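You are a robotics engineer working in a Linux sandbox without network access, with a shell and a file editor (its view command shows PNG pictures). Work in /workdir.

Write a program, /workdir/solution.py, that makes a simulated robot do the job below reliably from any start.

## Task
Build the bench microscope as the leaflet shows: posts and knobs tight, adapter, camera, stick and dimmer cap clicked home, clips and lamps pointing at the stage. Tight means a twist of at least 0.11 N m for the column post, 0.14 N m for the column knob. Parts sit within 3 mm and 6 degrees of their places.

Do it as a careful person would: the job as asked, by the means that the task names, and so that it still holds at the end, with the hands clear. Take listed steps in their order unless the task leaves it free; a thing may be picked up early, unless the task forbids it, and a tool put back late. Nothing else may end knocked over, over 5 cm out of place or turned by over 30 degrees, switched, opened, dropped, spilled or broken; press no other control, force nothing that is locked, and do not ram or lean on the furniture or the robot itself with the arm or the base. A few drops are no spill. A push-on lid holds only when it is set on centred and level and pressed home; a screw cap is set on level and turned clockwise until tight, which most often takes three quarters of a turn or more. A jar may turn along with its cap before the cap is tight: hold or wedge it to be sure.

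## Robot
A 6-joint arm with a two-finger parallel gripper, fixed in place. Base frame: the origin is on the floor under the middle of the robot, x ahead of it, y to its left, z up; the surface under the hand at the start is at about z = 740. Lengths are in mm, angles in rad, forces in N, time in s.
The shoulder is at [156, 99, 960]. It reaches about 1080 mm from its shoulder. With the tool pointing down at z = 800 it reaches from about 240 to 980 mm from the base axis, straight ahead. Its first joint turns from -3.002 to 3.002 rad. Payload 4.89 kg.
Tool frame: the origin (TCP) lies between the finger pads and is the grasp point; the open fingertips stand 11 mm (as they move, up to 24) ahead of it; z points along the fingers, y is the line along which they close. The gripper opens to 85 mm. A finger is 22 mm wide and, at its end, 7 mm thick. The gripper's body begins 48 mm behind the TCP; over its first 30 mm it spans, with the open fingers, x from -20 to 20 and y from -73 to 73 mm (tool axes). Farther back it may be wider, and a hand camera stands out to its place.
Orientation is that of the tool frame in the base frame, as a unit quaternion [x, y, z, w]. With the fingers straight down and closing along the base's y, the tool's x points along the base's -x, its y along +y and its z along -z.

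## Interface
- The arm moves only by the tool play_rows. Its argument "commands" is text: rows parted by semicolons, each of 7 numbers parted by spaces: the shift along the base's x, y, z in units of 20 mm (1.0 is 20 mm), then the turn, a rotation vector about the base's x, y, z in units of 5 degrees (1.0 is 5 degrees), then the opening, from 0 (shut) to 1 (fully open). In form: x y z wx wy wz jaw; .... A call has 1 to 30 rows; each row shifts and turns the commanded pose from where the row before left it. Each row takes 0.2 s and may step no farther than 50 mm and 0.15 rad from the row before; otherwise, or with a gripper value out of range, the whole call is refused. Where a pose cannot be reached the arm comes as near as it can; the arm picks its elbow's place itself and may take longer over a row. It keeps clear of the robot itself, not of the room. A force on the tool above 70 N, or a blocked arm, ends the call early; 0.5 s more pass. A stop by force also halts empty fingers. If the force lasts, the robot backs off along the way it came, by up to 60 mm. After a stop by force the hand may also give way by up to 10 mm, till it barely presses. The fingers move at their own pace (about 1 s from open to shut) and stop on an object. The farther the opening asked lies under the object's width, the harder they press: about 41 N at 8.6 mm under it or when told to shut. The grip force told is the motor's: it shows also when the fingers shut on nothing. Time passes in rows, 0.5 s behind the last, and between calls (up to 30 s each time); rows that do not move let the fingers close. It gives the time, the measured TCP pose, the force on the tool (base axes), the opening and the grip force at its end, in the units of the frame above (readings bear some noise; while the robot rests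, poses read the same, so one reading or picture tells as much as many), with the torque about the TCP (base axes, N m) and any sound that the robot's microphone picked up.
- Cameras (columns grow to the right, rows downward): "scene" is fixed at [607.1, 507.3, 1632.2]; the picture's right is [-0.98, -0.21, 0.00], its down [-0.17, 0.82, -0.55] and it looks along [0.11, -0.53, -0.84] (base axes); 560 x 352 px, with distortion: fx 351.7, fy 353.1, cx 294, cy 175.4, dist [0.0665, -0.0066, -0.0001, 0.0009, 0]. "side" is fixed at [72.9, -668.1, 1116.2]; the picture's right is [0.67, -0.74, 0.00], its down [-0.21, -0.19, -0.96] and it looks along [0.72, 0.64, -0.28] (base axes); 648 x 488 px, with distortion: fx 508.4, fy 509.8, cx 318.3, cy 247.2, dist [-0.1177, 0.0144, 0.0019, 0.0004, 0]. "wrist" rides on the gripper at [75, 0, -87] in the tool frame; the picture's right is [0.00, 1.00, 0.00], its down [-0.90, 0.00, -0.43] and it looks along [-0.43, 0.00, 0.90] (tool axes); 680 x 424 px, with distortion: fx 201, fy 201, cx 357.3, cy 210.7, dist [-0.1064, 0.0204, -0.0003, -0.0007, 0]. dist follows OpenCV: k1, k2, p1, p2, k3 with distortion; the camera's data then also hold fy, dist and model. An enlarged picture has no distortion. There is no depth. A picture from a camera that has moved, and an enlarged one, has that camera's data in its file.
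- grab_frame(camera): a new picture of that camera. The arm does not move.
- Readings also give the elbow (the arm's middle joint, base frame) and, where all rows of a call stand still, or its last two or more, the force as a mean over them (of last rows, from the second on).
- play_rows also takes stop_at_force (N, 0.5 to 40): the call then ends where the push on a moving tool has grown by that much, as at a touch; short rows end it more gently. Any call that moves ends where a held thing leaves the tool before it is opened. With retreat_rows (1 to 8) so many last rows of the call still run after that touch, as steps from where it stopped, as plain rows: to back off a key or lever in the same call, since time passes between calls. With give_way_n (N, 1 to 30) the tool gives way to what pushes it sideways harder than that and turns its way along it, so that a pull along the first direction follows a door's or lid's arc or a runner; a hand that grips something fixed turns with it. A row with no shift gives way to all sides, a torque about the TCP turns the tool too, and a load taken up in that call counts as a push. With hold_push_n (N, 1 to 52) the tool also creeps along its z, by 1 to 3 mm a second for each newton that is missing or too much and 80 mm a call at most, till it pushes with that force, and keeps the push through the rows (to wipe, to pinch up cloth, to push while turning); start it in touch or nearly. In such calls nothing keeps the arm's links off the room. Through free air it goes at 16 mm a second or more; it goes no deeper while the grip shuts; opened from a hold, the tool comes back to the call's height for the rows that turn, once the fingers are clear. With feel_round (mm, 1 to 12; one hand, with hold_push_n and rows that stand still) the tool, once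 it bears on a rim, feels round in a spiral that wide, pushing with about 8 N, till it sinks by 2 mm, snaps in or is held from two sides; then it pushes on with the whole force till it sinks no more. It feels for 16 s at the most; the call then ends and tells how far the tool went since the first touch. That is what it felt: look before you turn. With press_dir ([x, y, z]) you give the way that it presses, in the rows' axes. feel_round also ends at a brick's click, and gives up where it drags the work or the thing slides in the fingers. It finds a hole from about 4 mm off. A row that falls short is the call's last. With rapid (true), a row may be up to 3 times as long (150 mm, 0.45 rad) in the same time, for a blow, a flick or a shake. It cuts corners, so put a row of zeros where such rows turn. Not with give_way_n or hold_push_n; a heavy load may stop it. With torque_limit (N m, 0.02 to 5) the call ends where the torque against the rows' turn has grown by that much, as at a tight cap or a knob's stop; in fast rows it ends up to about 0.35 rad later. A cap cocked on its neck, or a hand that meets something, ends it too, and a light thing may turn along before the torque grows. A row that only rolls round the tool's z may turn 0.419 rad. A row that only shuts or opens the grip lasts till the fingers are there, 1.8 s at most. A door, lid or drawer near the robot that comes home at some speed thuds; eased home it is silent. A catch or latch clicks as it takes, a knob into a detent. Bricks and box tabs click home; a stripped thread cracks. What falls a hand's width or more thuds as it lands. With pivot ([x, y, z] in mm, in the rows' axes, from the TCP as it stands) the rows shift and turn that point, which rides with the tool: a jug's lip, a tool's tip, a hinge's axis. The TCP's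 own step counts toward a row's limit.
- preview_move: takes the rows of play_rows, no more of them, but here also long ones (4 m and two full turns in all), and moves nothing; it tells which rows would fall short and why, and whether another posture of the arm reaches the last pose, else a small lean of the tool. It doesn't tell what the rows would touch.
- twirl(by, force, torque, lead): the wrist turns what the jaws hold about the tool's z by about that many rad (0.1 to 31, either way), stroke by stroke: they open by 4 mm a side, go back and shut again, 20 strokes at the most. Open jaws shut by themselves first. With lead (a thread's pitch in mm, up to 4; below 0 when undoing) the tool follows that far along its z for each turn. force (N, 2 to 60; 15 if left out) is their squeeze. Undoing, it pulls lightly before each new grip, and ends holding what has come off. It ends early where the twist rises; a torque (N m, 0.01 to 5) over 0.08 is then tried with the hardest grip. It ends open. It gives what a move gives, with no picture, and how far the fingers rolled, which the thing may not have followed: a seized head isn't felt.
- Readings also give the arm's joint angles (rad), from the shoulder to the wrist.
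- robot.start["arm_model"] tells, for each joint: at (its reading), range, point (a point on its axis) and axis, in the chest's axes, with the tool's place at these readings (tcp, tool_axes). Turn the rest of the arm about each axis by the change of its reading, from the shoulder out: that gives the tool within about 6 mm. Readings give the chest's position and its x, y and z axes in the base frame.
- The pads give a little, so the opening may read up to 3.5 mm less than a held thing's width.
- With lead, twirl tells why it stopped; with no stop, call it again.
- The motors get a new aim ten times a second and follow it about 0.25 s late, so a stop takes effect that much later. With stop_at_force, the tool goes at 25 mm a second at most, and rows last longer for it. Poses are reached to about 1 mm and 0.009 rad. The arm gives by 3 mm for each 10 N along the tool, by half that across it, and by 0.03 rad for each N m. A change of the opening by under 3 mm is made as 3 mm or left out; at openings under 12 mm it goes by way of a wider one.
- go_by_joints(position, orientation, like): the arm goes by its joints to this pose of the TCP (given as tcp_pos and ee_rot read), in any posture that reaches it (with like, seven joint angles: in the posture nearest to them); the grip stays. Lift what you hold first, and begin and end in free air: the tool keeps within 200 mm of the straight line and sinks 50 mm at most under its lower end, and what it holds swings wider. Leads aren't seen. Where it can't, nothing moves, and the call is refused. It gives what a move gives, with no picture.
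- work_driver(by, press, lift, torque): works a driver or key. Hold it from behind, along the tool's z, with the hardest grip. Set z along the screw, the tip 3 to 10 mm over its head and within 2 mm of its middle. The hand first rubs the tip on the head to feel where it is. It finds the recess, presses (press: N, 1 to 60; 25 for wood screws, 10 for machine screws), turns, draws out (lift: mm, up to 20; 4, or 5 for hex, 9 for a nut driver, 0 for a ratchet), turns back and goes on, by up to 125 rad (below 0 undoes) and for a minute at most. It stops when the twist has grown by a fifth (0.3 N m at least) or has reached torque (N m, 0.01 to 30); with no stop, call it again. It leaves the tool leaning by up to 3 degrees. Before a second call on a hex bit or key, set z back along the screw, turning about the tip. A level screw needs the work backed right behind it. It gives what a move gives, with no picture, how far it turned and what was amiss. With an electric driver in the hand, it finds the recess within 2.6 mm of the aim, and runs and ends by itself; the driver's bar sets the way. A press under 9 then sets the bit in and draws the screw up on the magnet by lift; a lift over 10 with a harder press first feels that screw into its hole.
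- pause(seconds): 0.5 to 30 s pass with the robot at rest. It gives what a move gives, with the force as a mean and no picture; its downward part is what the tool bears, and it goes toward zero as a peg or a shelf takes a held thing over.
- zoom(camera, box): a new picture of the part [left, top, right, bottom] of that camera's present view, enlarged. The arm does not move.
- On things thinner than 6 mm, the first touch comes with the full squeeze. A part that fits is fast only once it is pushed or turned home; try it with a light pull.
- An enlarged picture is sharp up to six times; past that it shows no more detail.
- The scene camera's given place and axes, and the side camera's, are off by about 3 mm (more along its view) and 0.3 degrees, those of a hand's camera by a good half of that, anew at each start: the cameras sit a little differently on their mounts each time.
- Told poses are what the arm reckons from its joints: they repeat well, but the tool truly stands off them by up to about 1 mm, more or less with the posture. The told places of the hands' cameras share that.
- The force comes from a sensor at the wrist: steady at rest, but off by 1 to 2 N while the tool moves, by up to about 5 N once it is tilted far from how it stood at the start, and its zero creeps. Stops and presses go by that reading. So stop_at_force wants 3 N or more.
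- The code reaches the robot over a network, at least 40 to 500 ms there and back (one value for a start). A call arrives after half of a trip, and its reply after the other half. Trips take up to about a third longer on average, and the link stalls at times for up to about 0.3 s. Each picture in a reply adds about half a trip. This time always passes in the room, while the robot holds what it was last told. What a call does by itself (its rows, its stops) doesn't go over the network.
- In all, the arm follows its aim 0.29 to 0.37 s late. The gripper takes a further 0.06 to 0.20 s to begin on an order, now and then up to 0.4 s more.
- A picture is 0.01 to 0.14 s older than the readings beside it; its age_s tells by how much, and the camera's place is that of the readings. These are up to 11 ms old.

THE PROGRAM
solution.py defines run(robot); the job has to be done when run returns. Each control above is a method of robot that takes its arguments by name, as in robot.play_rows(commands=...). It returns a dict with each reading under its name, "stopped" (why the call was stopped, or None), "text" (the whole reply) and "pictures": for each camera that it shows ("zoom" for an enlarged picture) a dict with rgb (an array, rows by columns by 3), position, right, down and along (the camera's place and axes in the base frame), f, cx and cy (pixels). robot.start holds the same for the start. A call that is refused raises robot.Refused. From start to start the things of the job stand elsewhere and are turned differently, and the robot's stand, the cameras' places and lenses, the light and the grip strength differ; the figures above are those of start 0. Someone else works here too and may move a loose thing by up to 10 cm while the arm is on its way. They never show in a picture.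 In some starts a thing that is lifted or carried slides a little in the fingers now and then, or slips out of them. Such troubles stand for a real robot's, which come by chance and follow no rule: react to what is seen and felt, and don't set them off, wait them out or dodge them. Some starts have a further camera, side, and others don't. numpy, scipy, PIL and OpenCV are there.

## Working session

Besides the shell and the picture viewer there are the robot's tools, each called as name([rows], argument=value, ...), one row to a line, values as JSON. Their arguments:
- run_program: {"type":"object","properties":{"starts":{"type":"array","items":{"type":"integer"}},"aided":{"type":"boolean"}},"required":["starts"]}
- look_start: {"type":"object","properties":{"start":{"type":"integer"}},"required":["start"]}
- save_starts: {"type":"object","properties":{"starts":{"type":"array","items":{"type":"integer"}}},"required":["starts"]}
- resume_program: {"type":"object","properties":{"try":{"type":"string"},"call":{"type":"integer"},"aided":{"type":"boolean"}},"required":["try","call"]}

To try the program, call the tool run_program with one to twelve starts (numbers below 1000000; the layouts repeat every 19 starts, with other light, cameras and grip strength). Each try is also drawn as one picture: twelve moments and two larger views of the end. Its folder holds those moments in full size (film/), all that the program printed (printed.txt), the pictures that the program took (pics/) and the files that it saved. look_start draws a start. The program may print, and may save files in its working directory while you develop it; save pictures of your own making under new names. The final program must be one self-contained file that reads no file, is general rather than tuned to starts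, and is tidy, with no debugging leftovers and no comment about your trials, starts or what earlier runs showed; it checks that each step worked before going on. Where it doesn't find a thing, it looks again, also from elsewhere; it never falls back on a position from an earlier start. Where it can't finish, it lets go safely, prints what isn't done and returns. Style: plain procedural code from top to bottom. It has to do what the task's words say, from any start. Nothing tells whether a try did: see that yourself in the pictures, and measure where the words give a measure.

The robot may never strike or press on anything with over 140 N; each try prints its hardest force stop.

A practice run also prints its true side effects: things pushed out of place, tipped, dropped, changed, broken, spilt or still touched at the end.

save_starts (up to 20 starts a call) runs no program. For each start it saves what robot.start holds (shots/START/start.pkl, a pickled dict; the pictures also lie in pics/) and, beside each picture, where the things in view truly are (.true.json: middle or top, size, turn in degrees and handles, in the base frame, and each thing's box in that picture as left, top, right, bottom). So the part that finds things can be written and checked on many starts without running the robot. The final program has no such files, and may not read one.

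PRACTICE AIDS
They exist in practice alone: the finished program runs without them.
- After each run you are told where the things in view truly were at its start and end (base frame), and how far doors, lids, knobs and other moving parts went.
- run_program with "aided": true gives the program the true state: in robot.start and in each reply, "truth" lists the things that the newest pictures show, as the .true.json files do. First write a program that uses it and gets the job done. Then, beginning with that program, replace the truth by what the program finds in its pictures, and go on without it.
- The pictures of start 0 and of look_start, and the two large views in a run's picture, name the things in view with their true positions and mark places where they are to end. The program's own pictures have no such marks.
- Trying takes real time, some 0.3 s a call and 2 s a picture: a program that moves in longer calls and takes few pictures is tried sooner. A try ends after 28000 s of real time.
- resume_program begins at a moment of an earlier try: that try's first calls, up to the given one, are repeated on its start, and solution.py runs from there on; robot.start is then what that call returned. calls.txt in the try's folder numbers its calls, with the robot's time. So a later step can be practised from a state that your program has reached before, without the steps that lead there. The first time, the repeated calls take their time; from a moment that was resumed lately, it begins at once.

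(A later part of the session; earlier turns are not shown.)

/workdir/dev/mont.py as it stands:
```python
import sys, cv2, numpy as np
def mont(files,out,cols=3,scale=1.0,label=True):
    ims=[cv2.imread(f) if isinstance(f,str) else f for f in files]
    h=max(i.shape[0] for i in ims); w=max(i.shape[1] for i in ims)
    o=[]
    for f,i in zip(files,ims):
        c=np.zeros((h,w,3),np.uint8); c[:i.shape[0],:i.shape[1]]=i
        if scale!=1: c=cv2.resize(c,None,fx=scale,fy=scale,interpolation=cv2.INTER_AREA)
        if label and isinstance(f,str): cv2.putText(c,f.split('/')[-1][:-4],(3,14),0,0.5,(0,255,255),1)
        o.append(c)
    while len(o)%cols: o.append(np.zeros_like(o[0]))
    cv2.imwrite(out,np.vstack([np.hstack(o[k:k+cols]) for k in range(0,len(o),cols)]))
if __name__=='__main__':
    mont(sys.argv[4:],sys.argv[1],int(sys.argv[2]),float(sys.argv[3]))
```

```bash
cd /workdir/dev; cat 45_room.py 50_move.py 55_look.py
```

```text
# ---------------------------------------------------------------- the room that the hand needs

# The hand always comes and goes straight down and up, so maps of heights (1 mm cells) tell where it fits.
MAP_HALF = vec(420, 620)
MARGINS, MARGIN_COSTS = (1, 3, 7, 14), vec(1.5, 0.6, 0.25)
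LINK_SKIN = 62 * directions(120)[60:]


def map_cells(job, points):
    cell = (points[..., :2] - job.map_middle + MAP_HALF).clip(0, 2 * MAP_HALF - 1).astype(int)
    return cell[..., 0] * int(2 * MAP_HALF[1]) + cell[..., 1]


def map_points(job, spacing):
    """The middles of the map's cells, if these were some mm wide."""
    points = grid(vec(*job.map_middle, 0), *(MAP_HALF - spacing / 2), spacing)
    return points.reshape(*(2 * MAP_HALF / spacing).astype(int), 3)


def heap(job, heights, points):
    np.maximum.at(heights.reshape(-1), map_cells(job, points), points[:, 2])


def room(job, but=None):
    """For each cell of the map, the height of what is within each margin of it; one thing may be left out."""
    things = [thing for thing in job.things if thing is not but]
    key = [thing.pose.tobytes() for thing in things]
    if job.room is None or job.room.key != key or job.room.floor is not job.floor:
        heights, layers = job.floor.copy(), []
        heap(job, heights, np.vstack([np.zeros((0, 3))] + [apply(thing.pose, thing.kind.points) for thing in things]))
        for margin in range(1, MARGINS[-1] + 1):
            heights = cv2.dilate(heights, cv2.getStructuringElement(cv2.MORPH_RECT if margin % 2 else cv2.MORPH_CROSS, (3, 3)))
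            if margin in MARGINS:
                layers.append(heights.ravel())
        job.room = Record(key=key, floor=job.floor, layers=np.stack(layers, 1))
    return job.room.layers


def clutter_heights(job, views):
    """Heights of all that is not a known part: ground, and what no view shows to be empty above it."""
    for view in views:
        prepare(view, job.things)
        view.covered = cv2.dilate(view.covered, np.ones((3, 3), np.uint8))
    bare = job.colours[[STUFFS.index('mat'), STUFFS.index('table')]].max(0) > 0.2
    columns = map_points(job, 4)
    rise = np.zeros(columns.shape[:2], np.float32)
    columns[..., 2] = ground(job, columns)
    growing = np.flatnonzero(np.ones(rise.shape))
    for level in range(4, 200, 4):
        points = columns.reshape(-1, 3)[growing] + level * Z
        empty, filled, framed = np.zeros((3, len(points)))
        for view in views:
            pixels = project(view, points)[0]
            index = cells(view, *pixels.T)
            free, plain = view.covered.take(index) == 0, bare[view.colours.take(index)]
            empty += free & plain
            filled += free & ~plain
            framed += in_picture(view, pixels)
        rise.ravel()[growing[((filled >= 2) | (framed < 2)) & (empty <= 0.2 * filled)]] = level + 2
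        growing = growing[rise.ravel()[growing] > level - 10]
    # No view tells the height of what is broad. Cloth and paper rise gently, and the floor does not rise at all.
    broad = cv2.morphologyEx((rise > 0).astype(np.uint8), cv2.MORPH_OPEN, cv2.getStructuringElement(cv2.MORPH_ELLIPSE, (19, 19)))
    slope = 25 + 3 * cv2.distanceTransform((rise > 0).astype(np.uint8), cv2.DIST_L2, 3)
    rise = np.where(cv2.dilate(broad, np.ones((5, 5))) > 0, np.minimum(rise, slope), rise)
    rise[(broad > 0) & (columns[..., 0] < apply(job.slabs[0].pose, job.slabs[0].kind.corners)[:, 0].min())] = 0
    return (ground(job, map_points(job, 1)) + np.kron(rise, np.ones((4, 4)))).astype(np.float32)


@functools.lru_cache(64)
def hand_points(width, sparse=False):
    """Points all over the hand at an opening; the farther from the fingertips, the more room they claim."""
    random, points = np.random.default_rng(0), []
    for body in gripper(width):
        spacing, extra = (2, 0) if body.middle[2] > -22 else (4, 2) if body.middle[2] > -80 else (9, 6)
        rows = [body.corners] + [edge_samples(body, spacing * (4 if sparse else 1), random)[:, :3]]
        rows += [] if sparse else [skin_samples(body, 2 * spacing, random)[:, :3]]
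        points.append(np.vstack(rows) + extra * unit(np.vstack(rows) - body.middle))
    return np.vstack(points)


def link_points(job, tools):
    """Points on the undersides of the forearm and the wrist joints."""
    elbow, *wrist = arm_points(job.arm, joints_for(job.arm, tools)[0])[:4]
    middles = np.stack([*wrist, 0.75 * wrist[0] + 0.25 * elbow, (wrist[1] + wrist[2]) / 2], -2)
    return (middles[..., None, :] + LINK_SKIN).reshape(*tools.shape[:-2], -1, 3)


def headroom(job, layers, points):
    """How far sets of points are above the map, at each margin."""
    return np.min(points[..., 2:] - layers[map_cells(job, points)], -2)


def crowding(job, layers, points):
    """What it costs that sets of points come near to things; infinite if they would touch."""
    gaps = headroom(job, layers, points)
    cost = 2 / np.maximum(gaps[..., 0], 0.8) + (gaps[..., 1:] < 0.8) @ MARGIN_COSTS
    return np.where(gaps[..., 0] > 0.8, cost, np.inf)


def free_spots(job, layers, count):
    """The places on the mat that are farthest from everything and easy to reach."""
    points = map_points(job, 4)
    points[..., 2] = job.slabs[0].pose[2, 3]
    level = np.abs(layers[map_cells(job, points), 1] - points[..., 2]) < 1
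    merit = np.minimum(4 * cv2.distanceTransform(level.astype(np.uint8), cv2.DIST_L2, 3), 70)
    merit -= np.abs(np.linalg.norm(points[..., :2], axis=-1) - 660) / 15
    merit[~level] = -np.inf
    spots = []
    for _ in range(count):
        spots.append(points.reshape(-1, 3)[merit.argmax()])
        merit[np.linalg.norm(points - spots[-1], axis=-1) < 50] = -np.inf
    return spots


# ---------------------------------------------------------------- moving

TALLEST = 125


class Mishap(Exception):
    """A step did not go as planned."""


def note(job, reply):
    job.tool = pose(reply['tcp_pos'], Rotation.from_quat(reply['ee_rot']).as_matrix())
    job.width, job.force = reply['gripper_width'], np.array(reply['ft_force'], float)
    job.clicked = job.clicked or 'snap' in str(reply.get('heard'))
    return reply['stopped']


def play(job, path, **options):
    """Runs through poses, one to a row; returns why it stopped, or None."""
    for first in range(0, len(path), 30):
        poses = np.array([job.aim, *path[first:first + 30]])
        turns = Rotation.from_matrix(poses[1:, :3, :3] @ np.swapaxes(poses[:-1, :3, :3], 1, 2)).as_rotvec()
        rows = np.column_stack([np.diff(poses[:, :3, 3], axis=0) / 20, np.degrees(turns) / 5, np.full(len(turns), job.jaw / 85)])
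        stopped = note(job, job.robot.play_rows(commands='; '.join(' '.join(f'{v:.4f}' for v in row) for row in rows), **options))
        astray = np.linalg.norm(job.tool[:3, 3] - poses[-1, :3, 3]) > 8 and 'hold_push_n' not in options
        job.aim = job.tool if stopped or astray or 'hold_push_n' in options else poses[-1]
        if job.held and (job.width < 1.5 < job.held.width - 1 or 'left the tool' in str(stopped)):
            name, job.held, job.stale = job.held.kind.name, None, True
            raise Mishap(f'the {name} slipped out of the fingers')
        if stopped or astray:
            return stopped or 'the arm fell short'
    return None


def line(start, end, step, turn_step=0.14):
    """Poses from start to end in even steps."""
    shift, spin = end[:3, 3] - start[:3, 3], Rotation.from_matrix(end[:3, :3] @ start[:3, :3].T).as_rotvec()
    count = max(1, math.ceil(max(np.linalg.norm(shift) / step, np.linalg.norm(spin) / turn_step)))
    share = np.arange(1, count + 1)[:, None] / count
    return pose(start[:3, 3] + share * shift, Rotation.from_rotvec(share * spin).as_matrix() @ start[:3, :3])


def route(job, start, end):
    """Poses along an easy swing of the joints, with a gentle start and stop."""
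    first, last = joints_for(job.arm, np.array([start, end]))[0]
    for count in range(2, 120):
        pace = np.minimum(np.minimum(np.arange(1, count + 1), np.arange(count, 0, -1)), 3)
        share = np.r_[0, np.cumsum(pace)][:, None] / pace.sum()
        path = arm_points(job.arm, first + share * (last - first))[-1]
        path[:, :3, 3] += (1 - share) * (start[:3, 3] - path[0, :3, 3]) + share * (end[:3, 3] - path[-1, :3, 3])
        path[:, 2, 3] = start[2, 3] + share[:, 0] * (end[2, 3] - start[2, 3])
        turns = Rotation.from_matrix(path[1:, :3, :3] @ np.swapaxes(path[:-1, :3, :3], 1, 2)).magnitude()
        if turns.max() < 0.145 and np.linalg.norm(np.diff(path[:, :3, 3], axis=0), axis=1).max() < 48:
            break
    return path


def lift_needed(job, tools, jaw, tallest=TALLEST):
    """How much higher the tool would have to be to pass over everything, and over the tallest part wherever it is."""
    points = [apply(tools, hand_points(round(job.width), True)), link_points(job, tools)]
    points.append(apply(tools @ job.held.grip, job.held.kind.points[::4]) - 3 * Z if job.held else apply(tools, hand_points(jaw, True)))
    points = np.concatenate(points, -2)
    return np.maximum(15 - headroom(job, room(job), points)[..., -1], job.table + tallest - points[..., 2].min(-1))


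def raised(job, tool, level):
    """The pose lifted to a level, and drawn in as far as the arm's reach asks."""
    tool = shifted(tool, max(level - tool[2, 3], 0) * Z)
    tools = shifted(tool, -np.outer(np.arange(0, 120, 5), unit(tool[:3, 3] * (1, 1, 0))))
    return tools[np.argmax(joints_for(job.arm, tools)[1])]


def travel(job, target, jaw=85):
    """Goes to a pose: up as far as needed, across and down. An empty hand opens to jaw on the way."""
    path = route(job, job.aim, target)
    path = np.vstack([path[:1]] + [line(a, b, 14, 0.08) for a, b in zip(path, path[1:])])
    lift = lift_needed(job, path, jaw)
    level = np.max((path[:, 2, 3] + lift)[lift > 3], initial=0)
    start, end = raised(job, job.aim, level), raised(job, target, level)
    if start[2, 3] > job.aim[2, 3] + 1:
        go(job, line(job.aim, start, 25))
    job.jaw = job.jaw if job.held else jaw
    down = [end] + [*line(end, target, 25)] * int(end[2, 3] > target[2, 3] + 1)
    go(job, [*route(job, job.aim, end)[1:], *down, target])


def go(job, path):
    stopped = play(job, path)
    if stopped:
        raise Mishap(stopped)


def hover(job, tool, jaw=85):
    """Goes to high over a pose."""
    travel(job, raised(job, tool, tool[2, 3] + max(lift_needed(job, tool, jaw), 30)), jaw)


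def steer(job, tool, *heights):
    """Comes down over a pose by stages, each taking out the error that the last has left; tells whether the way was free."""
    for stage, height in enumerate(heights):
        job.aim = shifted(job.tool, (tool - job.tool)[:3, 3] * (1, 1, 0) * 0.4 * (stage > 0))
        if play(job, line(job.aim, shifted(tool, min(height, job.aim[2, 3] - tool[2, 3]) * Z), 4.5, 0.03), stop_at_force=4.5):
            return False
    return True


def come_down(job, tool, height):
    """Comes down from hovering, well in line before anything is near; tells whether the way was free."""
    clear = max(lift_needed(job, tool, round(job.jaw), 0), height + 8)
    if np.linalg.norm(job.tool[:2, 3] - tool[:2, 3]) > 6:
        go(job, line(job.aim, shifted(tool, max(clear, lift_needed(job, tool, round(job.jaw))) * Z), 10, 0.06))
    return steer(job, tool, clear, clear - 8, *[height] * int(clear > height + 9))


def lower(job, tool, *stages):
    """Goes straight down until it touches; each stage is a height over the pose and the mm per row till there."""
    for height, pace in stages:
        drop = job.aim[2, 3] - tool[2, 3] - height
        if drop > 0.3 and play(job, line(job.aim, shifted(job.aim, -drop * Z), pace), stop_at_force=4.5):
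            break
    return job.tool[2, 3] - tool[2, 3]


def set_jaw(job, opening):
    job.jaw = opening
    play(job, [job.aim])


def rise(job):
    """Goes straight up until the hand is clear of everything."""
    go(job, line(job.aim, raised(job, job.aim, job.aim[2, 3] + max(lift_needed(job, job.aim, round(job.jaw)), 5)), 20))


# ---------------------------------------------------------------- looking

VIEW_WAYS = np.vstack([turn(Z, np.arange(0, 360, 45)) @ turn(Y, 32) @ Z, turn(Y, -5) @ Z])


def picture(job, target, times):
    """An enlarged view, from the wrist camera, of what is around a point."""
    lens, size = job.lens, vec(*job.lens['rgb'].shape[1::-1])
    matrix = np.array([[lens['f'], 0, lens['cx']], [0, lens['fy'], lens['cy']], [0, 0, 1]])
    seen = apply(inverse(job.tool @ job.mount), target[None])
    pixel = cv2.projectPoints(seen, np.zeros(3), np.zeros(3), matrix, np.array(lens['dist'], float))[0].ravel()
    half = size / 2 / times
    pixel = pixel.clip(half, size - half)
    box = [int(v) for v in (*(pixel - half), *(pixel + half))]
    return view_of(job, job.robot.zoom(camera='wrist', box=box)['pictures']['zoom'])


def picture_of(job, target, radius):
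    distance = np.linalg.norm(apply(job.tool, job.mount[:3, 3]) - target)
    return picture(job, target, np.clip(distance / (radius + 12), 1.5, 5.5))


def view_pose(job, target, way, distance, yaw=0):
    """A free pose, within reach, from which the camera sees the target from about the given way; or None."""
    for back in range(0, 300, 30):
        eyes = target + np.outer(distance + np.arange(0, 200, 20), way) - back * unit(target * (1, 1, 0))
        rays = (target - eyes) @ turn(Z, yaw)
        ahead = np.degrees(np.arctan2(rays[:, 0], -rays[:, 2]))
        for pitch in (ahead - ahead.clip(2, 12), ahead + 6):
            rotations = turn(Z, yaw) @ turn(Y, -pitch) @ DOWN
            tools = pose(eyes - rotations @ job.mount[:3, 3], rotations)
            tools = tools[joints_for(job.arm, tools)[1]]
            tools = tools[lift_needed(job, tools, 85) < 0] if len(tools) else tools
            if len(tools):
                return tools[0]
    return None


def close_views(job, thing, count):
    """Pictures of a thing from nearby, from different sides on which little is in the way."""
    target, marks = middle_of(thing), apply(thing.pose, spread(thing.kind.skin[:, :3], 40))
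    near = [other for other in job.things if other is not thing and np.linalg.norm(middle_of(other) - target) < 200]
    tools = [view_pose(job, target, way, 165 + thing.kind.radius) for way in VIEW_WAYS]
    tools = np.array([tool for tool in tools if tool is not None]).reshape(-1, 4, 4)
    eyes, merit, views = apply(tools, job.mount[:3, 3]), np.ones(len(tools)), []
    for k, eye in enumerate(eyes):
        covered = [hidden(other.kind.solids, apply(inverse(other.pose), marks), apply(inverse(other.pose), eye)) for other in near]
        merit[k] = (1.2 - np.mean(np.any(covered, 0))) * 300 / (100 + np.linalg.norm(eye - target))
    for _ in range(min(count, len(tools))):
        k = np.argmax(merit - np.linalg.norm(tools[:, :3, 3] - job.tool[:3, 3], axis=1) / 2000 + job.random.uniform(0, 0.05, len(merit)))
        travel(job, tools[k])
        views.append(picture_of(job, target, 1.15 * thing.kind.radius))
        merit = merit * np.minimum(angle_between(eyes - target, eyes[k] - target) / 42, 1)
    return views


def guess_mat_colour(view):
    """The colour that is common in a picture, along with the table's colour as it goes with it."""
    pixels = np.log(view.image[::6, ::6].reshape(-1, 3) + 1.0)
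    trials = spread(pixels[pixels.min(1) > 4], 300)
    counts = []
    for wanted in (trials, np.minimum(trials + np.log(1.38 * vec(*COLOURS['table'][0][0])), math.log(256))):
        miss = pixels - wanted[:, None]
        counts.append(np.sum((np.ptp(miss, axis=2) < 0.07) & (np.abs(miss.mean(2)) < 0.15), 1))
    return np.exp(trials[np.argmax(np.minimum(*counts))])


def find_base(job):
    """Looks over the bench from high up, from one place after another, for the base plate."""
    for x, y in ((680, -40), (680, 220), (680, -300), (520, -40), (820, -40)):
        target = vec(x, y, job.table)
        tool = view_pose(job, target, turn(Y, -10) @ Z, 460)
        if tool is None:
            continue
        travel(job, tool)
        view = picture(job, target, 1.4)
        job.colours = colour_table(guess_mat_colour(view))
        base = search(job, job.kinds['base'], (target, 200, 260), [view], [])
        if base and base.belief > 0.25:
            return base
    raise Mishap('the base plate is nowhere to be seen')


def calibrate(job, views):
    """Fits the base plate, whichever way round it is, and the camera's seat on the hand together."""
    fits = [refine(job, job.base.kind, job.base.pose @ pose(rotation=turn(Z, yaw)), views, [], (8, 6, 4, 3, 2, 1.2, 0.8, 0.6),
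                   calibrate=True) for yaw in (0, 90, 180, 270)]
    fit = max(fits, key=lambda fit: fit.edges)
    if fit.edges < 0.5:
        raise Mishap('the base plate is not seen clearly')
    job.mount_error = job.mount_error @ fit.mount_change
    for view in views:
        view.pose = view.told @ job.mount_error
    job.base.pose = pose(fit.pose[:3, 3], turn(Z, heading(fit.pose[:3, 0])))
    job.table = job.base.pose[2, 3] - BASE_OVER_TABLE


def sweep(job):
    """Pictures of the whole bench, row by row."""
    views, offset = [], job.random.uniform(-30, 30, 3) * bool(job.views)
    for row, x in enumerate((-170, -80, 10, 100, 190)):
        for y in np.arange(-380 + 45 * (row % 2), 440, 180)[::(-1) ** row]:
            target = apply(job.base.pose, vec(x, y, -BASE_OVER_MAT) + offset)
            tool = view_pose(job, target, turn(Y, -8) @ Z, 315)
            if tool is not None:
                travel(job, tool)
                views.append(picture(job, target, 2.2))
    return views


def learn_bench(job):
    """Finds the base plate and the mat, and learns the camera's seat and the colours."""
    job.base = find_base(job)
    views = []
    for yaw, lean in ((-100, 15), (0, 38), (0, -12), (100, 15)):
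        tool = view_pose(job, job.base.pose[:3, 3], turn(Z, yaw) @ turn(Y, -lean) @ Z, 250, yaw)
        if tool is not None:
            travel(job, tool)
            views.append(picture(job, job.base.pose[:3, 3], 2))
    calibrate(job, views)
    job.views = sweep(job)
    calibrate(job, views + job.views)
    job.map_middle, job.things = job.base.pose[:2, 3], [job.base]
    around = apply(job.base.pose, grid(-BASE_OVER_MAT * Z, 130, 300, 8))
    pixels = [view.image[tuple(project(view, around[in_sight(view, around, job.things)])[0].astype(int).T[::-1])] for view in job.views]
    job.colours = colour_table(np.median(np.vstack(pixels), 0))
    mat, flat = job.kinds['mat'], vec(20, 20, 0.01, 0.01, 0.01, 3)
    starts = job.base.pose @ pose(grid(-BASE_OVER_MAT * Z, 30, 30, 30))
    fits = [refine(job, mat, start, job.views, job.things, (20, 12, 8, 4, 2, 1), flat) for start in starts]
    job.slabs = [max(fits, key=lambda fit: fit.edges), job.base]


def take_stock(job, first=None):
    """Finds all that lies loose in the sweep's pictures, beginning with one kind, and maps the rest."""
    before, job.things = job.things, [job.base] + [step.part for step in job.steps if step.done]
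    patch = (job.base.pose[:3, 3] + 30 * X, 240, 460)
    for kind in sorted(list(job.kinds.values())[2:], key=lambda kind: kind is not first):
        for _ in range(kind.count - len(things_of(job, kind.name))):
            hints = [thing.pose for thing in before if thing.kind is kind]
            fit = search(job, kind, patch, job.views, job.things, hints)
            if fit is None or fit.belief < (0.2 if kind.grips else 0.35):
                break
            job.things.append(fit)
            if kind.name == 'stage plate' and abs(middle_of(fit)[2] - job.slabs[0].pose[2, 3] - 12) < 3:
                under = pose(middle_of(fit) - 12 * Z, turn(Z, heading(fit.pose[:3, 0])))
                job.things.append(Record(kind=job.kinds['stand'], pose=under, belief=0))
    job.floor = clutter_heights(job, job.views)


def survey(job, first):
    job.views, job.stale = sweep(job), False
    take_stock(job, first)


def things_of(job, name):
    return [thing for thing in job.things if thing.kind.name == name]


def others_than(job, thing):
    return [other for other in job.things if other is not thing]


def squared_up(job, fit, views, others):
    """The fit of a part that seems to stand upright, made exactly so if the views agree."""
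    if fit.kind.reversible and fit.pose[2, 2] < -0.5:
        fit.pose = fit.pose @ pose(2 * fit.kind.middle, turn(X, 180))
    if angle_between(fit.pose[:3, 2], Z) > 4:
        return fit.pose
    place = nudged(fit.pose, 0, rotation_onto(fit.pose[:3, 2], Z), fit.kind.key.middle)
    upright = refine(job, fit.kind, place, views, others, (1.5, 1, 0.7, 0.5), vec(1, 1, 1, 0.01, 0.01, 2))
    return upright.pose if upright.edges > 0.9 * fit.edges else fit.pose


def inspect(job, thing, count=3):
    """Looks closely at a part and corrects its pose; tells whether it is there."""
    others = others_than(job, thing)
    for count in (count, 3):
        views = close_views(job, thing, count)
        fit = search(job, thing.kind, (apply(thing.pose, thing.kind.key.middle), 25, 25), views, others, [thing.pose])
        if fit is None or fit.belief < 0.22:
            return False
        moved = np.linalg.norm(middle_of(fit) - middle_of(thing))
        thing.pose, thing.belief = squared_up(job, fit, views, others), fit.belief
        if moved < 12 and fit.belief > 0.38:
            break
    return fit.belief > 0.3


def locate(job, step, wanted):
    """A part for the step, freshly seen; the wanted one if that is still there and has given no trouble."""
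    def preference(thing):
        trouble = sum(np.linalg.norm(failed[:3, 3] - middle_of(thing)) < thing.kind.radius + 20 for failed in job.failures)
        return engaged(job, step, thing.pose), -trouble, thing is wanted, thing.belief

    for _ in range(4):
        if job.stale:
            survey(job, step.kind)
        used = [other.part for other in job.steps if other.done]
        loose = [thing for thing in job.things if thing.kind is step.kind and thing not in used]
        if loose:
            thing = max(loose, key=preference)
            if inspect(job, thing, 2 if engaged(job, step, thing.pose) else 3):
                return thing
            job.mirages.append(thing)
        job.stale = True
    return None
```

```bash
cd /workdir/dev; cat 60_grasp.py; cat tail.py lib.py exp.py build.sh
```

```text
# ---------------------------------------------------------------- planning grasps

FAIR_GRASP = 13


def holds_of(kind):
    """Each way in which the hand can stand to one of the part's grips; lean 0 is from straight above."""
    holds = []
    for number, grip in enumerate(kind.grips):
        for side, closing in enumerate(grip.axes):
            for lean in range(0, 360, 15):
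                along = turn(closing, lean) @ (X if closing[2] else -Z)
                holds.append(Record(grip=grip, lean=lean, key=(number, lean, side if kind.period else 0),
                                    pose=pose(grip.touch.mean(0), np.stack([np.cross(closing, along), closing, along], 1))))
    return holds


def pad_gap(x, z):
    """How far points are outside the outline of a finger whose tip is at z = 0."""
    return np.maximum(np.maximum(np.abs(x) - 11, z), 0.7 * (np.abs(x) - 8 + z))


def pinches(kind, hold):
    """Offsets of the hand within a hold at which the pads bear on the part, and how poor each grip is."""
    if hold.key not in kind.pinches:
        back, width = inverse(hold.pose), hold.grip.width
        touch, body = apply(back, hold.grip.touch[::1 + 2 * (len(hold.grip.touch) > 300)]), apply(back, kind.points)
        reach, first, last = touch[:, 0].max() + 9, touch[:, 2].min(), touch[:, 2].max()
        xs = np.arange(-9, 10) * max(1.25, reach / 9)
        zs = np.arange(first + 3, min(last + 14, first + 60), max(1.25, (last - first) / 30))
        x, z = (values.reshape(-1, 1) for values in np.meshgrid(xs, zs))
        depth = -pad_gap(touch[:, 0] - x, touch[:, 2] - z)
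        bears = (depth > 1) & (z - touch[:, 2] < 36)
        share = bears / np.maximum(bears.sum(1, keepdims=True), 1)
        centre = share @ touch
        extent = np.sqrt(np.maximum(share @ np.sum(touch ** 2, 1) - np.sum(centre ** 2, 1), 0))
        proud = body[np.abs(body[:, 1]) > width / 2 + 0.7]
        proud = spread(proud, min(len(proud), 400))
        gap = np.min(pad_gap(proud[:, 0] - x, proud[:, 2] - z), axis=1, initial=20)
        to_palm = np.min(np.where(np.abs(body[::6, 0] - x) < 22, body[::6, 2] - z + fingertip(width) + 47, 99), axis=1)
        cost = (6 / (extent + 1) + 3 / (np.maximum(depth.max(1), 0) + 1) + 2 / np.maximum(gap, 1)
                + np.linalg.norm(apply(back, kind.weight) - centre, axis=1) / 50
                + np.abs(centre[:, 0] - x[:, 0]) / 12 + np.maximum(z[:, 0] - centre[:, 2] - 15, 0) / 6)
        good = (bears.sum(1) >= 4) & (gap > 1) & (to_palm > 6)
        kind.pinches[hold.key] = np.hstack([x, 0 * x, z - fingertip(width)])[good], cost[good]
    return kind.pinches[hold.key]


def awkwardness(job, tools):
    """What it costs to have the tool at these poses; infinite where it leans too far or is out of reach."""
    tilt, slant = angle_between(tools[..., :3, 2], -Z), np.degrees(np.arcsin(np.abs(tools[..., 2, 1]).clip(0, 1)))
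    cost = np.full(tilt.shape, np.inf)
    likely = (tilt < 62) & (slant < 33) & (tools[..., 2, :3] @ vec(96, 0, -83) > 0)
    if likely.any():
        joints, reached = joints_for(job.arm, tools[likely])
        reached &= joints_for(job.arm, shifted(tools[likely], 70 * Z))[1]
        cost[likely] = np.where(reached, (tilt[likely] / 45) ** 2 + (slant[likely] / 18) ** 2 + 0.12 * np.abs(joints[:, 5]), np.inf)
    failures = sum((np.linalg.norm(tools[..., :3, 3] - failed[:3, 3], axis=-1) < 35)
                   & (np.sum(tools[..., :3, :3] * failed[:3, :3], (-1, -2)) > 2.85) for failed in job.failures)
    return cost + 4.0 * failures ** 3


def fit_hand(job, layers, kind, place, grasp, width, twirls=False):
    """The cost and the opening at which the hand can come down round a part, or leave it; else None."""
    tools = place @ grasp @ pose(rotation=turn(Z, np.arange(0, 360, 30 if twirls else 360)))
    if not joints_for(job.arm, tools[0])[1] or headroom(job, layers, link_points(job, tools[0]))[-1] < 0:
        return None
    for gap, penalty in ((5, 0), (3, 0.7), (9, 0.5), (18, 1))[:1 if twirls else 4]:
        opening = min(round(width + 2 * gap), 85)
        cost = crowding(job, layers, apply(tools, np.vstack([hand_points(opening), hand_points(round(width))]))).max()
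        if cost < np.inf and not hidden(kind.solids, apply(grasp, hand_points(opening)), apply(inverse(place), 1e6 * Z), 1).any():
            return cost + penalty, opening
    return None


def plan_move(job, thing, place, targets, costs, step=None, upright_only=False):
    """The best grasp with which to take a part from a place to one of the targets, or None."""
    kind, place, layers = thing.kind, levelled(thing.kind, place), room(job, thing)
    holds = [hold for hold in holds_of(kind) if hold.lean == 0 or not upright_only]
    poses = np.array([hold.pose for hold in holds])
    picking = awkwardness(job, place @ poses)
    usable = np.flatnonzero(picking < np.inf)
    if step and step.twist:
        picking += [3 * (hold.lean > 0) for hold in holds]
    totals = picking[usable] + awkwardness(job, targets[:, None] @ poses[usable]) + costs[:, None]
    best, known, patience = None, {}, 900
    for t, k in zip(*np.unravel_index(np.argsort(totals, axis=None), totals.shape)):
        if totals[t, k] + 2 >= (best.cost if best else np.inf) or patience <= 0:
            break
        hold = holds[usable[k]]
        offsets, cost = pinches(kind, hold)
        grasps, twirls = hold.pose @ pose(offsets), bool(step and step.twist and hold.lean == 0)
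        cost = np.where(twirls & (np.abs(offsets[:, 0]) > 0.1), np.inf, cost + totals[t, k])
        for end in (place, targets[t]):
            key = (hold.key, (np.round(end @ hold.pose, 2) + 0.0).tobytes())
            if np.isfinite(cost).any():
                if key not in known:
                    known[key] = crowding(job, layers, apply(end @ grasps, hand_points(round(hold.grip.width + 6), True)))
                    patience -= 1
                cost = cost + known[key]
        for i in np.argsort(cost)[:8]:
            if cost[i] >= (best.cost if best else np.inf):
                break
            patience -= 0.5
            taking = fit_hand(job, layers, kind, place, grasps[i], hold.grip.width)
            leaving = taking and fit_hand(job, layers, kind, targets[t], grasps[i], hold.grip.width, twirls)
            if leaving:
                total = totals[t, k] + pinches(kind, hold)[1][i] + taking[0] + leaving[0]
                if best is None or total < best.cost:
                    patience = min(patience, 150)
                    best = Record(cost=total, place=place, target=targets[t], grasp=grasps[i], hold=hold,
                                  opening=taking[1], release=leaving[1])
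                break
    return best


def plan_detour(job, step, thing):
    """A move to a free spot, if possible to one from which the part is easy to take into its place; or None."""
    spots, costs = waiting_poses(job, thing)
    plans = []
    for _ in range(6):
        plan = plan_move(job, thing, thing.pose, spots, costs)
        if plan is None:
            break
        onward = plan_move(job, thing, plan.target, *goal_poses(step, goal_of(job, step)), step)
        plan.onward = onward.cost if onward else 50
        plans.append(plan)
        if plan.onward < FAIR_GRASP:
            break
        costs = np.where(spots[:, :3, 2] @ plan.target[:3, 2] > 0.9, np.inf, costs)
    return min(plans, key=lambda plan: plan.cost + plan.onward, default=None)


def levelled(kind, place):
    """A part's pose; a round one is turned about its axis until its y is level."""
    axis = place[:3, 2]
    if kind.period:
        return place
    level = unit(np.cross(axis, Z)) if abs(axis[2]) < 0.995 else unit(np.cross(axis, X))
    return pose(place[:3, 3], np.stack([np.cross(level, axis), level, axis], 1))


def goal_poses(step, goal):
    """The poses at which a part may go into its place, and their costs; one that swivels can be turned later."""
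    kind = step.kind
    yaws = np.arange(0, 360, 15 if step.swivels else kind.period or 15)
    poses = goal @ pose(rotation=turn(Z, yaws))
    if kind.reversible:
        poses, yaws = np.vstack([poses, poses @ pose(2 * kind.middle, turn(X, 180))]), np.tile(yaws, 2)
    return poses, 3.0 * step.swivels * (yaws > 0)


def waiting_poses(job, thing):
    """Poses on free spots of the mat at which a part can wait to be taken anew, and their costs."""
    kind, rotations = thing.kind, []
    foot = kind.corners[kind.corners[:, 2] < 0.1]
    if np.ptp(foot[:, :2], axis=0).min() > 0.32 * kind.weight[2]:
        rotations.append(turn(Z, np.arange(0, 360, 15)))
    for down in [down for down in kind.rests if abs(down[2]) < 0.5][:2]:
        spins = turn(Z, np.arange(0, 360, 360 if kind.period else 15))
        rotations.append((resting(kind, down, 45)[:, None] @ spins).reshape(-1, 3, 3))
    rotations = np.vstack(rotations)
    places = -(rotations @ kind.weight) * (1, 1, 0) - np.outer((kind.corners @ rotations[:, 2].T).min(0), Z)
    costs = angle_between(rotations[:, :, 2], Z) / 30 + 0.3 * rotations[:, 0, 2]
    spots = free_spots(job, room(job, thing), 2)
    return np.vstack([pose(places + spot, rotations) for spot in spots]), np.concatenate([costs, costs + 0.5])




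# ======== development harness ========
import os, pickle, time, traceback, resource, glob
_T0 = time.time()
_LOG = open('log.txt', 'w'); _S = Record(t=0, job=None, n=0, pics=0)
_print = print
def L(*a): _print('%4.0f c%d p%d' % (_S.t, _S.n, _S.pics), *a, file=_LOG, flush=True)
class _Abort(BaseException): pass
_LIM = dict(zip(('real', 'mishaps'), map(float, open('/workdir/dev/limits.txt').read().split())))
def print(*a):
    L('PRINT', *a); _print(*a); _S.mishaps = getattr(_S, 'mishaps', 0) + ('trying again' in str(a))
    if _S.mishaps > _LIM['mishaps']: raise _Abort('too many mishaps')
def rel(T):
    b = getattr(_S.job, 'base', None); p = T[:3, 3] - (b.pose[:3, 3] if b else 0)
    return '(%.1f %.1f %.1f t%.0f y%.0f)' % (*p, angle_between(T[:3, 2], Z), heading(T[:3, 0]))
class _Proxy:
    def __init__(s, robot): s.robot = robot; s.start = robot.start; s.Refused = robot.Refused; s.f = open('replies.pkl', 'wb'); pickle.dump({k: v for k, v in robot.start.items()}, s.f)
    def __getattr__(s, name):
        def call(**kw):
            if _S.n > 1 and time.time() - _S.t0 > _LIM['real']: raise _Abort('out of real time')
            if _S.n == 1: _S.t0 = time.time()
            r = getattr(s.robot, name)(**kw); _S.t = r.get('t', _S.t); _S.n += 1; _S.pics += name == 'zoom'
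            c = dict(r); c['pictures'] = {k: {a: b for a, b in v.items() if a != 'rgb'} for k, v in r.get('pictures', {}).items()}
            pickle.dump((name, kw, c), s.f); s.f.flush()
            if name != 'zoom' and (r['stopped'] or name == 'twirl' or 'hold_push_n' in kw or r.get('heard')):
                L('   ', name, {k: v for k, v in kw.items() if k not in ('commands', 'press_dir')}, (np.array(r['tcp_pos']) - _S.job.base.pose[:3, 3]).round(1) if hasattr(_S.job, 'base') else r['tcp_pos'], 'F', r['ft_force'], 'w', r['gripper_width'], (r['stopped'] or '')[:90].replace('the force on the tool changed by as much as was asked', 'TOUCH')[:60], [r[k] for k in ('heard', 'fingers rolled', 'the tool went since the first touch') if k in r])
            return r
        return call
def _wrap(name, before=None, after=None):
    f = globals()[name]
    def g(*a, **k):
        x = before(*a, **k) if before else None; t = time.process_time()
        r = f(*a, **k)
        if after: after(r, x, time.process_time() - t, *a, **k)
        return r
    globals()[name] = g
def _save(job):
    _S.k = getattr(_S, 'k', 0) + 1
    pickle.dump(dict(things=[(t.kind.name, t.pose, getattr(t, 'belief', 0)) for t in job.things], slabs=[t.pose for t in job.slabs], mount=job.mount_error, floor=job.floor.astype(np.float16), pics=_S.pics, views=len(job.views)), open('stock%d.pkl' % _S.k, 'wb'))
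_fits = []
_wrap('begin', after=lambda r, *a: setattr(_S, 'job', r))
_wrap('refine', after=lambda r, *a, **k: _fits.append(r) or _fits.__delitem__(slice(0, -8)))
_wrap('find_base', after=lambda r, x, c, job: L('base', r.pose[:3, 3].round(1), '%.2f' % r.belief))
_wrap('calibrate', after=lambda r, x, c, job, *a: L('cal', ['%.2f' % f.edges for f in _fits[-4:]], job.base.pose[:3, 3].round(1), job.mount_error[:3, 3].round(1)))
_wrap('take_stock', after=lambda r, x, c, job, *a: (_save(job), L('STOCK cpu %.0f' % c, ' '.join('%s:%.2f' % (t.kind.name.split()[-1], t.belief) for t in job.things[1:]), 'MISSING', [n for n, k in list(job.kinds.items())[2:] if sum(t.kind is k for t in job.things) < k.count])))
def _state(job, step):
    k = job.steps.index(step)
    pickle.dump(dict(k=k, call=_S.n, things=[(t.kind.name, t.pose, getattr(t, 'belief', 0)) for t in job.things], slabs=[t.pose for t in job.slabs], mount=job.mount_error, floor=job.floor.astype(np.float16), colours=job.colours.astype(np.float16),
                     parts=[job.things.index(s.part) if s.done else None for s in job.steps]), open('state%02d.pkl' % k, 'wb'))
    L('== STEP', k, step.kind.name, 'cpu %.0f real %.0f mem %d' % (time.process_time(), time.time() - _T0, resource.getrusage(0).ru_maxrss / 1024))
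_wrap('complete', before=_state)
_wrap('inspect', before=lambda job, t, *a: t.pose, after=lambda r, x, c, job, t, *a: L('inspect' if t.kind is job.step.kind else 'support', r, '%.2f' % t.belief, rel(t.pose), 'moved %.1f' % np.linalg.norm(middle_of(t) - apply(x, t.kind.middle)), 'misfit %.1f %.1f %.1f %.1f' % misfit(job, job.step, t.pose) if misfit(job, job.step, t.pose)[0] < 15 and t.kind is job.step.kind else ''))
_wrap('plan_move', after=lambda r, x, c, *a, **k: L('plan %.1fs' % c, r and 'cost %.1f w%d lean %d open %d/%d tilt %.0f/%.0f at %s to %s' % (r.cost, r.hold.grip.width, r.hold.lean, r.opening, r.release, angle_between((r.place @ r.grasp)[:3, 2], -Z), angle_between((r.target @ r.grasp)[:3, 2], -Z), r.grasp[:3, 3].round(1), rel(r.target))))
_wrap('pick', after=lambda r, x, c, job, t, plan: L('picked w %.1f last look q%.2f s%.2f' % (job.width, _fits[-1].quality, _fits[-1].shown), (_fits[-1].pose - plan.place)[:3, 3].round(1), 'err', (t.grip - inverse(plan.grasp))[:3, 3].round(1)))
_wrap('check_grip', before=lambda job: job.held.grip, after=lambda r, x, c, job: L('grip', 'SLIP' if r else 'ok', 'w %.1f' % job.width, ' '.join('%.2f' % f.quality for f in _fits[-5:]), (apply(job.held.grip, job.held.kind.middle) - apply(x, job.held.kind.middle)).round(1), np.degrees(Rotation.from_matrix(job.held.grip[:3, :3] @ x[:3, :3].T).as_rotvec()).round(1)))
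_wrap('sighted', after=lambda r, x, c, job, step, target: L('sighted e%.2f s%.2f' % (_fits[-1].edges, _fits[-1].shown), (r - target)[:3, 3].round(1)))
_wrap('sink', after=lambda r, x, c, job, step, tool: L('sink', r, 'off', (job.tool - tool)[:3, 3].round(1), 'F', job.force))
_wrap('press_home', after=lambda r, x, c, job, step, t: L('pressed', step.fast))
_run = run
def _resume(robot):
    d, k, last = open('/workdir/dev/resume.txt').read().split(); d = '/workdir/runs/' + d
    s = pickle.load(open('%s/state%02d.pkl' % (d, int(k)), 'rb')); now = robot.start
    robot.start = pickle.load(open(d + '/replies.pkl', 'rb')); robot.f.seek(0); robot.f.truncate(); pickle.dump(robot.start, robot.f); job = begin(robot); robot.start = now
    job.things = [Record(kind=job.kinds[n], pose=T, belief=b) for n, T, b in s['things']]; job.base = job.things[0]
    job.slabs = [Record(kind=job.kinds['mat'], pose=s['slabs'][0]), job.base]; job.mount_error = s['mount']; job.floor = s['floor'].astype(np.float32); job.colours = s['colours'].astype(np.float32)
    job.table = job.base.pose[2, 3] - BASE_OVER_TABLE; job.map_middle = job.base.pose[:2, 3]; job.views = [0]
    for step, p in zip(job.steps, s['parts']):
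        if p is not None: step.part, step.done, step.fast = job.things[p], True, True
    note(job, robot.pause(seconds=0.5)); job.aim = job.tool; job.jaw = min(job.width, 85); _save(job)
    for step in job.steps[int(k):int(last) + 1]:
        if not complete(job, step): L('FAILED'); break
    let_go(job); print([step.kind.name for step in job.steps if not step.done])
def run(robot):
    try: (_resume if robot.start.get('t', 0) > 1 else _run)(_Proxy(robot))
    except _Abort as x: L('ABORT', x); _print('test cut short:', x)
    except Exception: L(traceback.format_exc()); _print(traceback.format_exc()[-600:])
    L('END cpu %.0f' % time.process_time())
import pickle,sys,time,glob,os
for _f in sorted(glob.glob('/workdir/dev/[0-9][0-9]_*.py')): exec(compile(open(_f).read(),_f,'exec'))
import mont; DBG=0
def show(T): return '%s tilt %.1f yaw %.1f'%(T[:3,3].round(1),angle_between(T[:3,2],Z),heading(T[:3,0]))
KINDS=catalogue()
def mkjob():
    return Record(kinds=KINDS,mount_error=np.eye(4),random=np.random.default_rng(0),things=[],slabs=[],mirages=[],failures=[],step=None,steps=[],room=None,held=None,stands=np.zeros((0,3)),arm=read_arm(pickle.load(open('/workdir/shots/0/start.pkl','rb'))),colours=np.ones((len(STUFFS),32768),np.float32))
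def lv(job,path):
    c=pickle.load(open(path,'rb')); job.tool=pose(c['tcp'],c['R']); job.width=c['w']; v=view_of(job,c); v.name=path; return v
def draw(v,things,centre=None,half=150,scale=2,gamma=0.7):
    im=cv2.resize(v.image[:,:,::-1],None,fx=scale,fy=scale,interpolation=cv2.INTER_CUBIC); im=(255*(im/255.)**gamma).astype(np.uint8)
    for t in things:
        uv=(project(v,apply(t.pose,outline(t.kind,apply(inverse(t.pose),v.pose[:3,3]),500)[:,:3]))[0]+0.5)*scale-0.5
        for a in uv:
            if abs(a).max()<5000: cv2.circle(im,(int(a[0]*16),int(a[1]*16)),9,(255,0,255),-1,cv2.LINE_AA,4)
    if centre is not None:
        c=(project(v,centre)[0]*scale).clip(-500,3000).astype(int)
        im=cv2.copyMakeBorder(im,1000,3000,1000,3000,0)[c[1]+1000-half:c[1]+1000+half,c[0]+1000-half:c[0]+1000+half].copy()
    return im
NAMES={'small monitor':'monitor','mount adapter':'adapter'}
def layout(i,which='lr'):
    job=mkjob(); job.base,job.mount_error=pickle.load(open('/workdir/dev/cal.pkl','rb'))[i]
    job.truth=pickle.load(open(f'/workdir/data/{i}/truth.pkl','rb'))[1]
    job.views=[lv(job,f'/workdir/data/{i}/{c}{k}.pkl') for k in range(8) for c in which]
    P=grid(job.base[:3,3]+vec(15,0,-18),140,330,8); P=P[np.abs(P[:,1]-job.base[1,3])>100]; px=[]
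    for v in job.views:
        uv=project(v,P[in_sight(v,P,[])])[0].astype(int); px.append(v.image[uv[:,1],uv[:,0]])
    job.mat=np.median(np.vstack(px),0); job.colours=colour_table(job.mat); job.base=Record(kind=KINDS['base'],pose=job.base); job.things=[job.base]; job.slabs=[Record(kind=KINDS['mat'],pose=job.base.pose@pose((15,0,-18))),job.base]; job.table=job.base.pose[2,3]-26; job.map_middle=job.base.pose[:2,3]
    return job
def versus(job,f):
    ts=[t for t in job.truth if NAMES.get(t['name'],t['name'])==f.kind.name]
    if not ts: return None
    c=apply(f.pose,f.kind.middle); t=min(ts,key=lambda t:np.linalg.norm(c-t['centre']))
    tl=angle_between(f.pose[:3,2],Z)
    return np.linalg.norm(c-t['centre']),abs(tl-t['tilt']) if f.kind.name!='spacer tube' else min(abs(tl-t['tilt']),abs(180-tl-t['tilt']))
def gt(i): return [Record(kind=KINDS[n],pose=T) for n,T in pickle.load(open(f'/workdir/data/{i}/gt.pkl','rb'))]
def crops(job,t,n=4,half=110,scale=1.6,things=None):
    c=apply(t.pose,t.kind.middle); vs=[v for v in job.views if in_picture(v,project(v,c)[0],10)]
    vs=sorted(vs,key=lambda v:-project(v,c)[1])[:n]
    ims=[draw(v,things or [t],c,half,half/t.kind.radius/project(v,c)[1]*0.8) for v in vs]
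    return ims+[np.zeros((2*half,2*half,3),np.uint8)]*(n-len(ims))
import rp
def runview(job,d,R,k):
    r=R[k][2]; p=dict(r['pictures']['zoom']); p['rgb']=cv2.imread(sorted(glob.glob(d+'/pics/*_zoom.png'),key=lambda f:int(f.split('/')[-1].split('_')[0]))[sum(x[0]=='zoom' for x in R[1:k])])[:,:,::-1].copy()
    j=k
    while R[j][0]=='zoom': j-=1
    r=R[j][2]; job.tool=pose(r['tcp_pos'],Rotation.from_quat(r['ee_rot']).as_matrix()); job.width=r['gripper_width']; v=view_of(job,p); v.k=k; return v
def fromrun(run,n=1):
    d,R=rp.load(run); job=mkjob(); s=pickle.load(open(f'{d}/stock{n}.pkl','rb')); job.mount_error=s['mount']; job.d,job.R=d,R
    job.slabs=[Record(kind=KINDS['mat'],pose=s['slabs'][0]),Record(kind=KINDS['base'],pose=s['slabs'][1])]; job.base=job.slabs[1]
    job.table=job.base.pose[2,3]-26; job.map_middle=job.base.pose[:2,3]; job.floor=s['floor'].astype(np.float32); job.steps=leaflet(KINDS)
    job.zooms=[k for k in range(1,len(R)) if R[k][0]=='zoom']
    job.views=[runview(job,d,R,k) for k in job.zooms[s['pics']-s.get('views',24):s['pics']]]
    job.found=[Record(kind=KINDS[a],pose=T,belief=b) for a,T,b in s['things'][1:] if a in KINDS]; job.things=[job.base]
    around = apply(job.base.pose, grid(-BASE_OVER_MAT * Z, 130, 300, 8))
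    pixels = [view.image[tuple(project(view, around[in_sight(view, around, job.things)])[0].astype(int).T[::-1])] for view in job.views]
    if pixels: job.mat=np.median(np.vstack(pixels), 0); job.colours = colour_table(job.mat)
    else: job.colours=pickle.load(open(sorted(glob.glob(d+'/state*.pkl'))[0],'rb'))['colours'].astype(np.float32)
    job.lens=R[0]['pictures']['wrist']; job.mount=inverse(pose(R[0]['tcp_pos'],Rotation.from_quat(R[0]['ee_rot']).as_matrix()))@camera_pose(job.lens); job.width=85
    return job
def heightpic(job,h,things=()):
    im=cv2.applyColorMap(((h-job.table).clip(0,100)/100)**0.6*255*1.0 if 0 else (((h-job.table).clip(0,100)/100)**0.6*255).astype(np.uint8),cv2.COLORMAP_TURBO)
    for t in things: im.reshape(-1,3)[map_cells(job,apply(t.pose,t.kind.points))]=255
    return im[::-1,::-1].copy()

def take_stock(job, first=None):
    _save(job); raise _Abort('sweep only')
#!/bin/bash
cd /workdir/dev; cat [0-9][0-9]_*.py > /workdir/solution.py
[ "$1" = dev ] && cat tail.py >> /workdir/solution.py
[ -n "$2" ] && cat $2 >> /workdir/solution.py
python -m py_compile /workdir/solution.py && rm -rf /workdir/__pycache__; wc -l /workdir/solution.py
```

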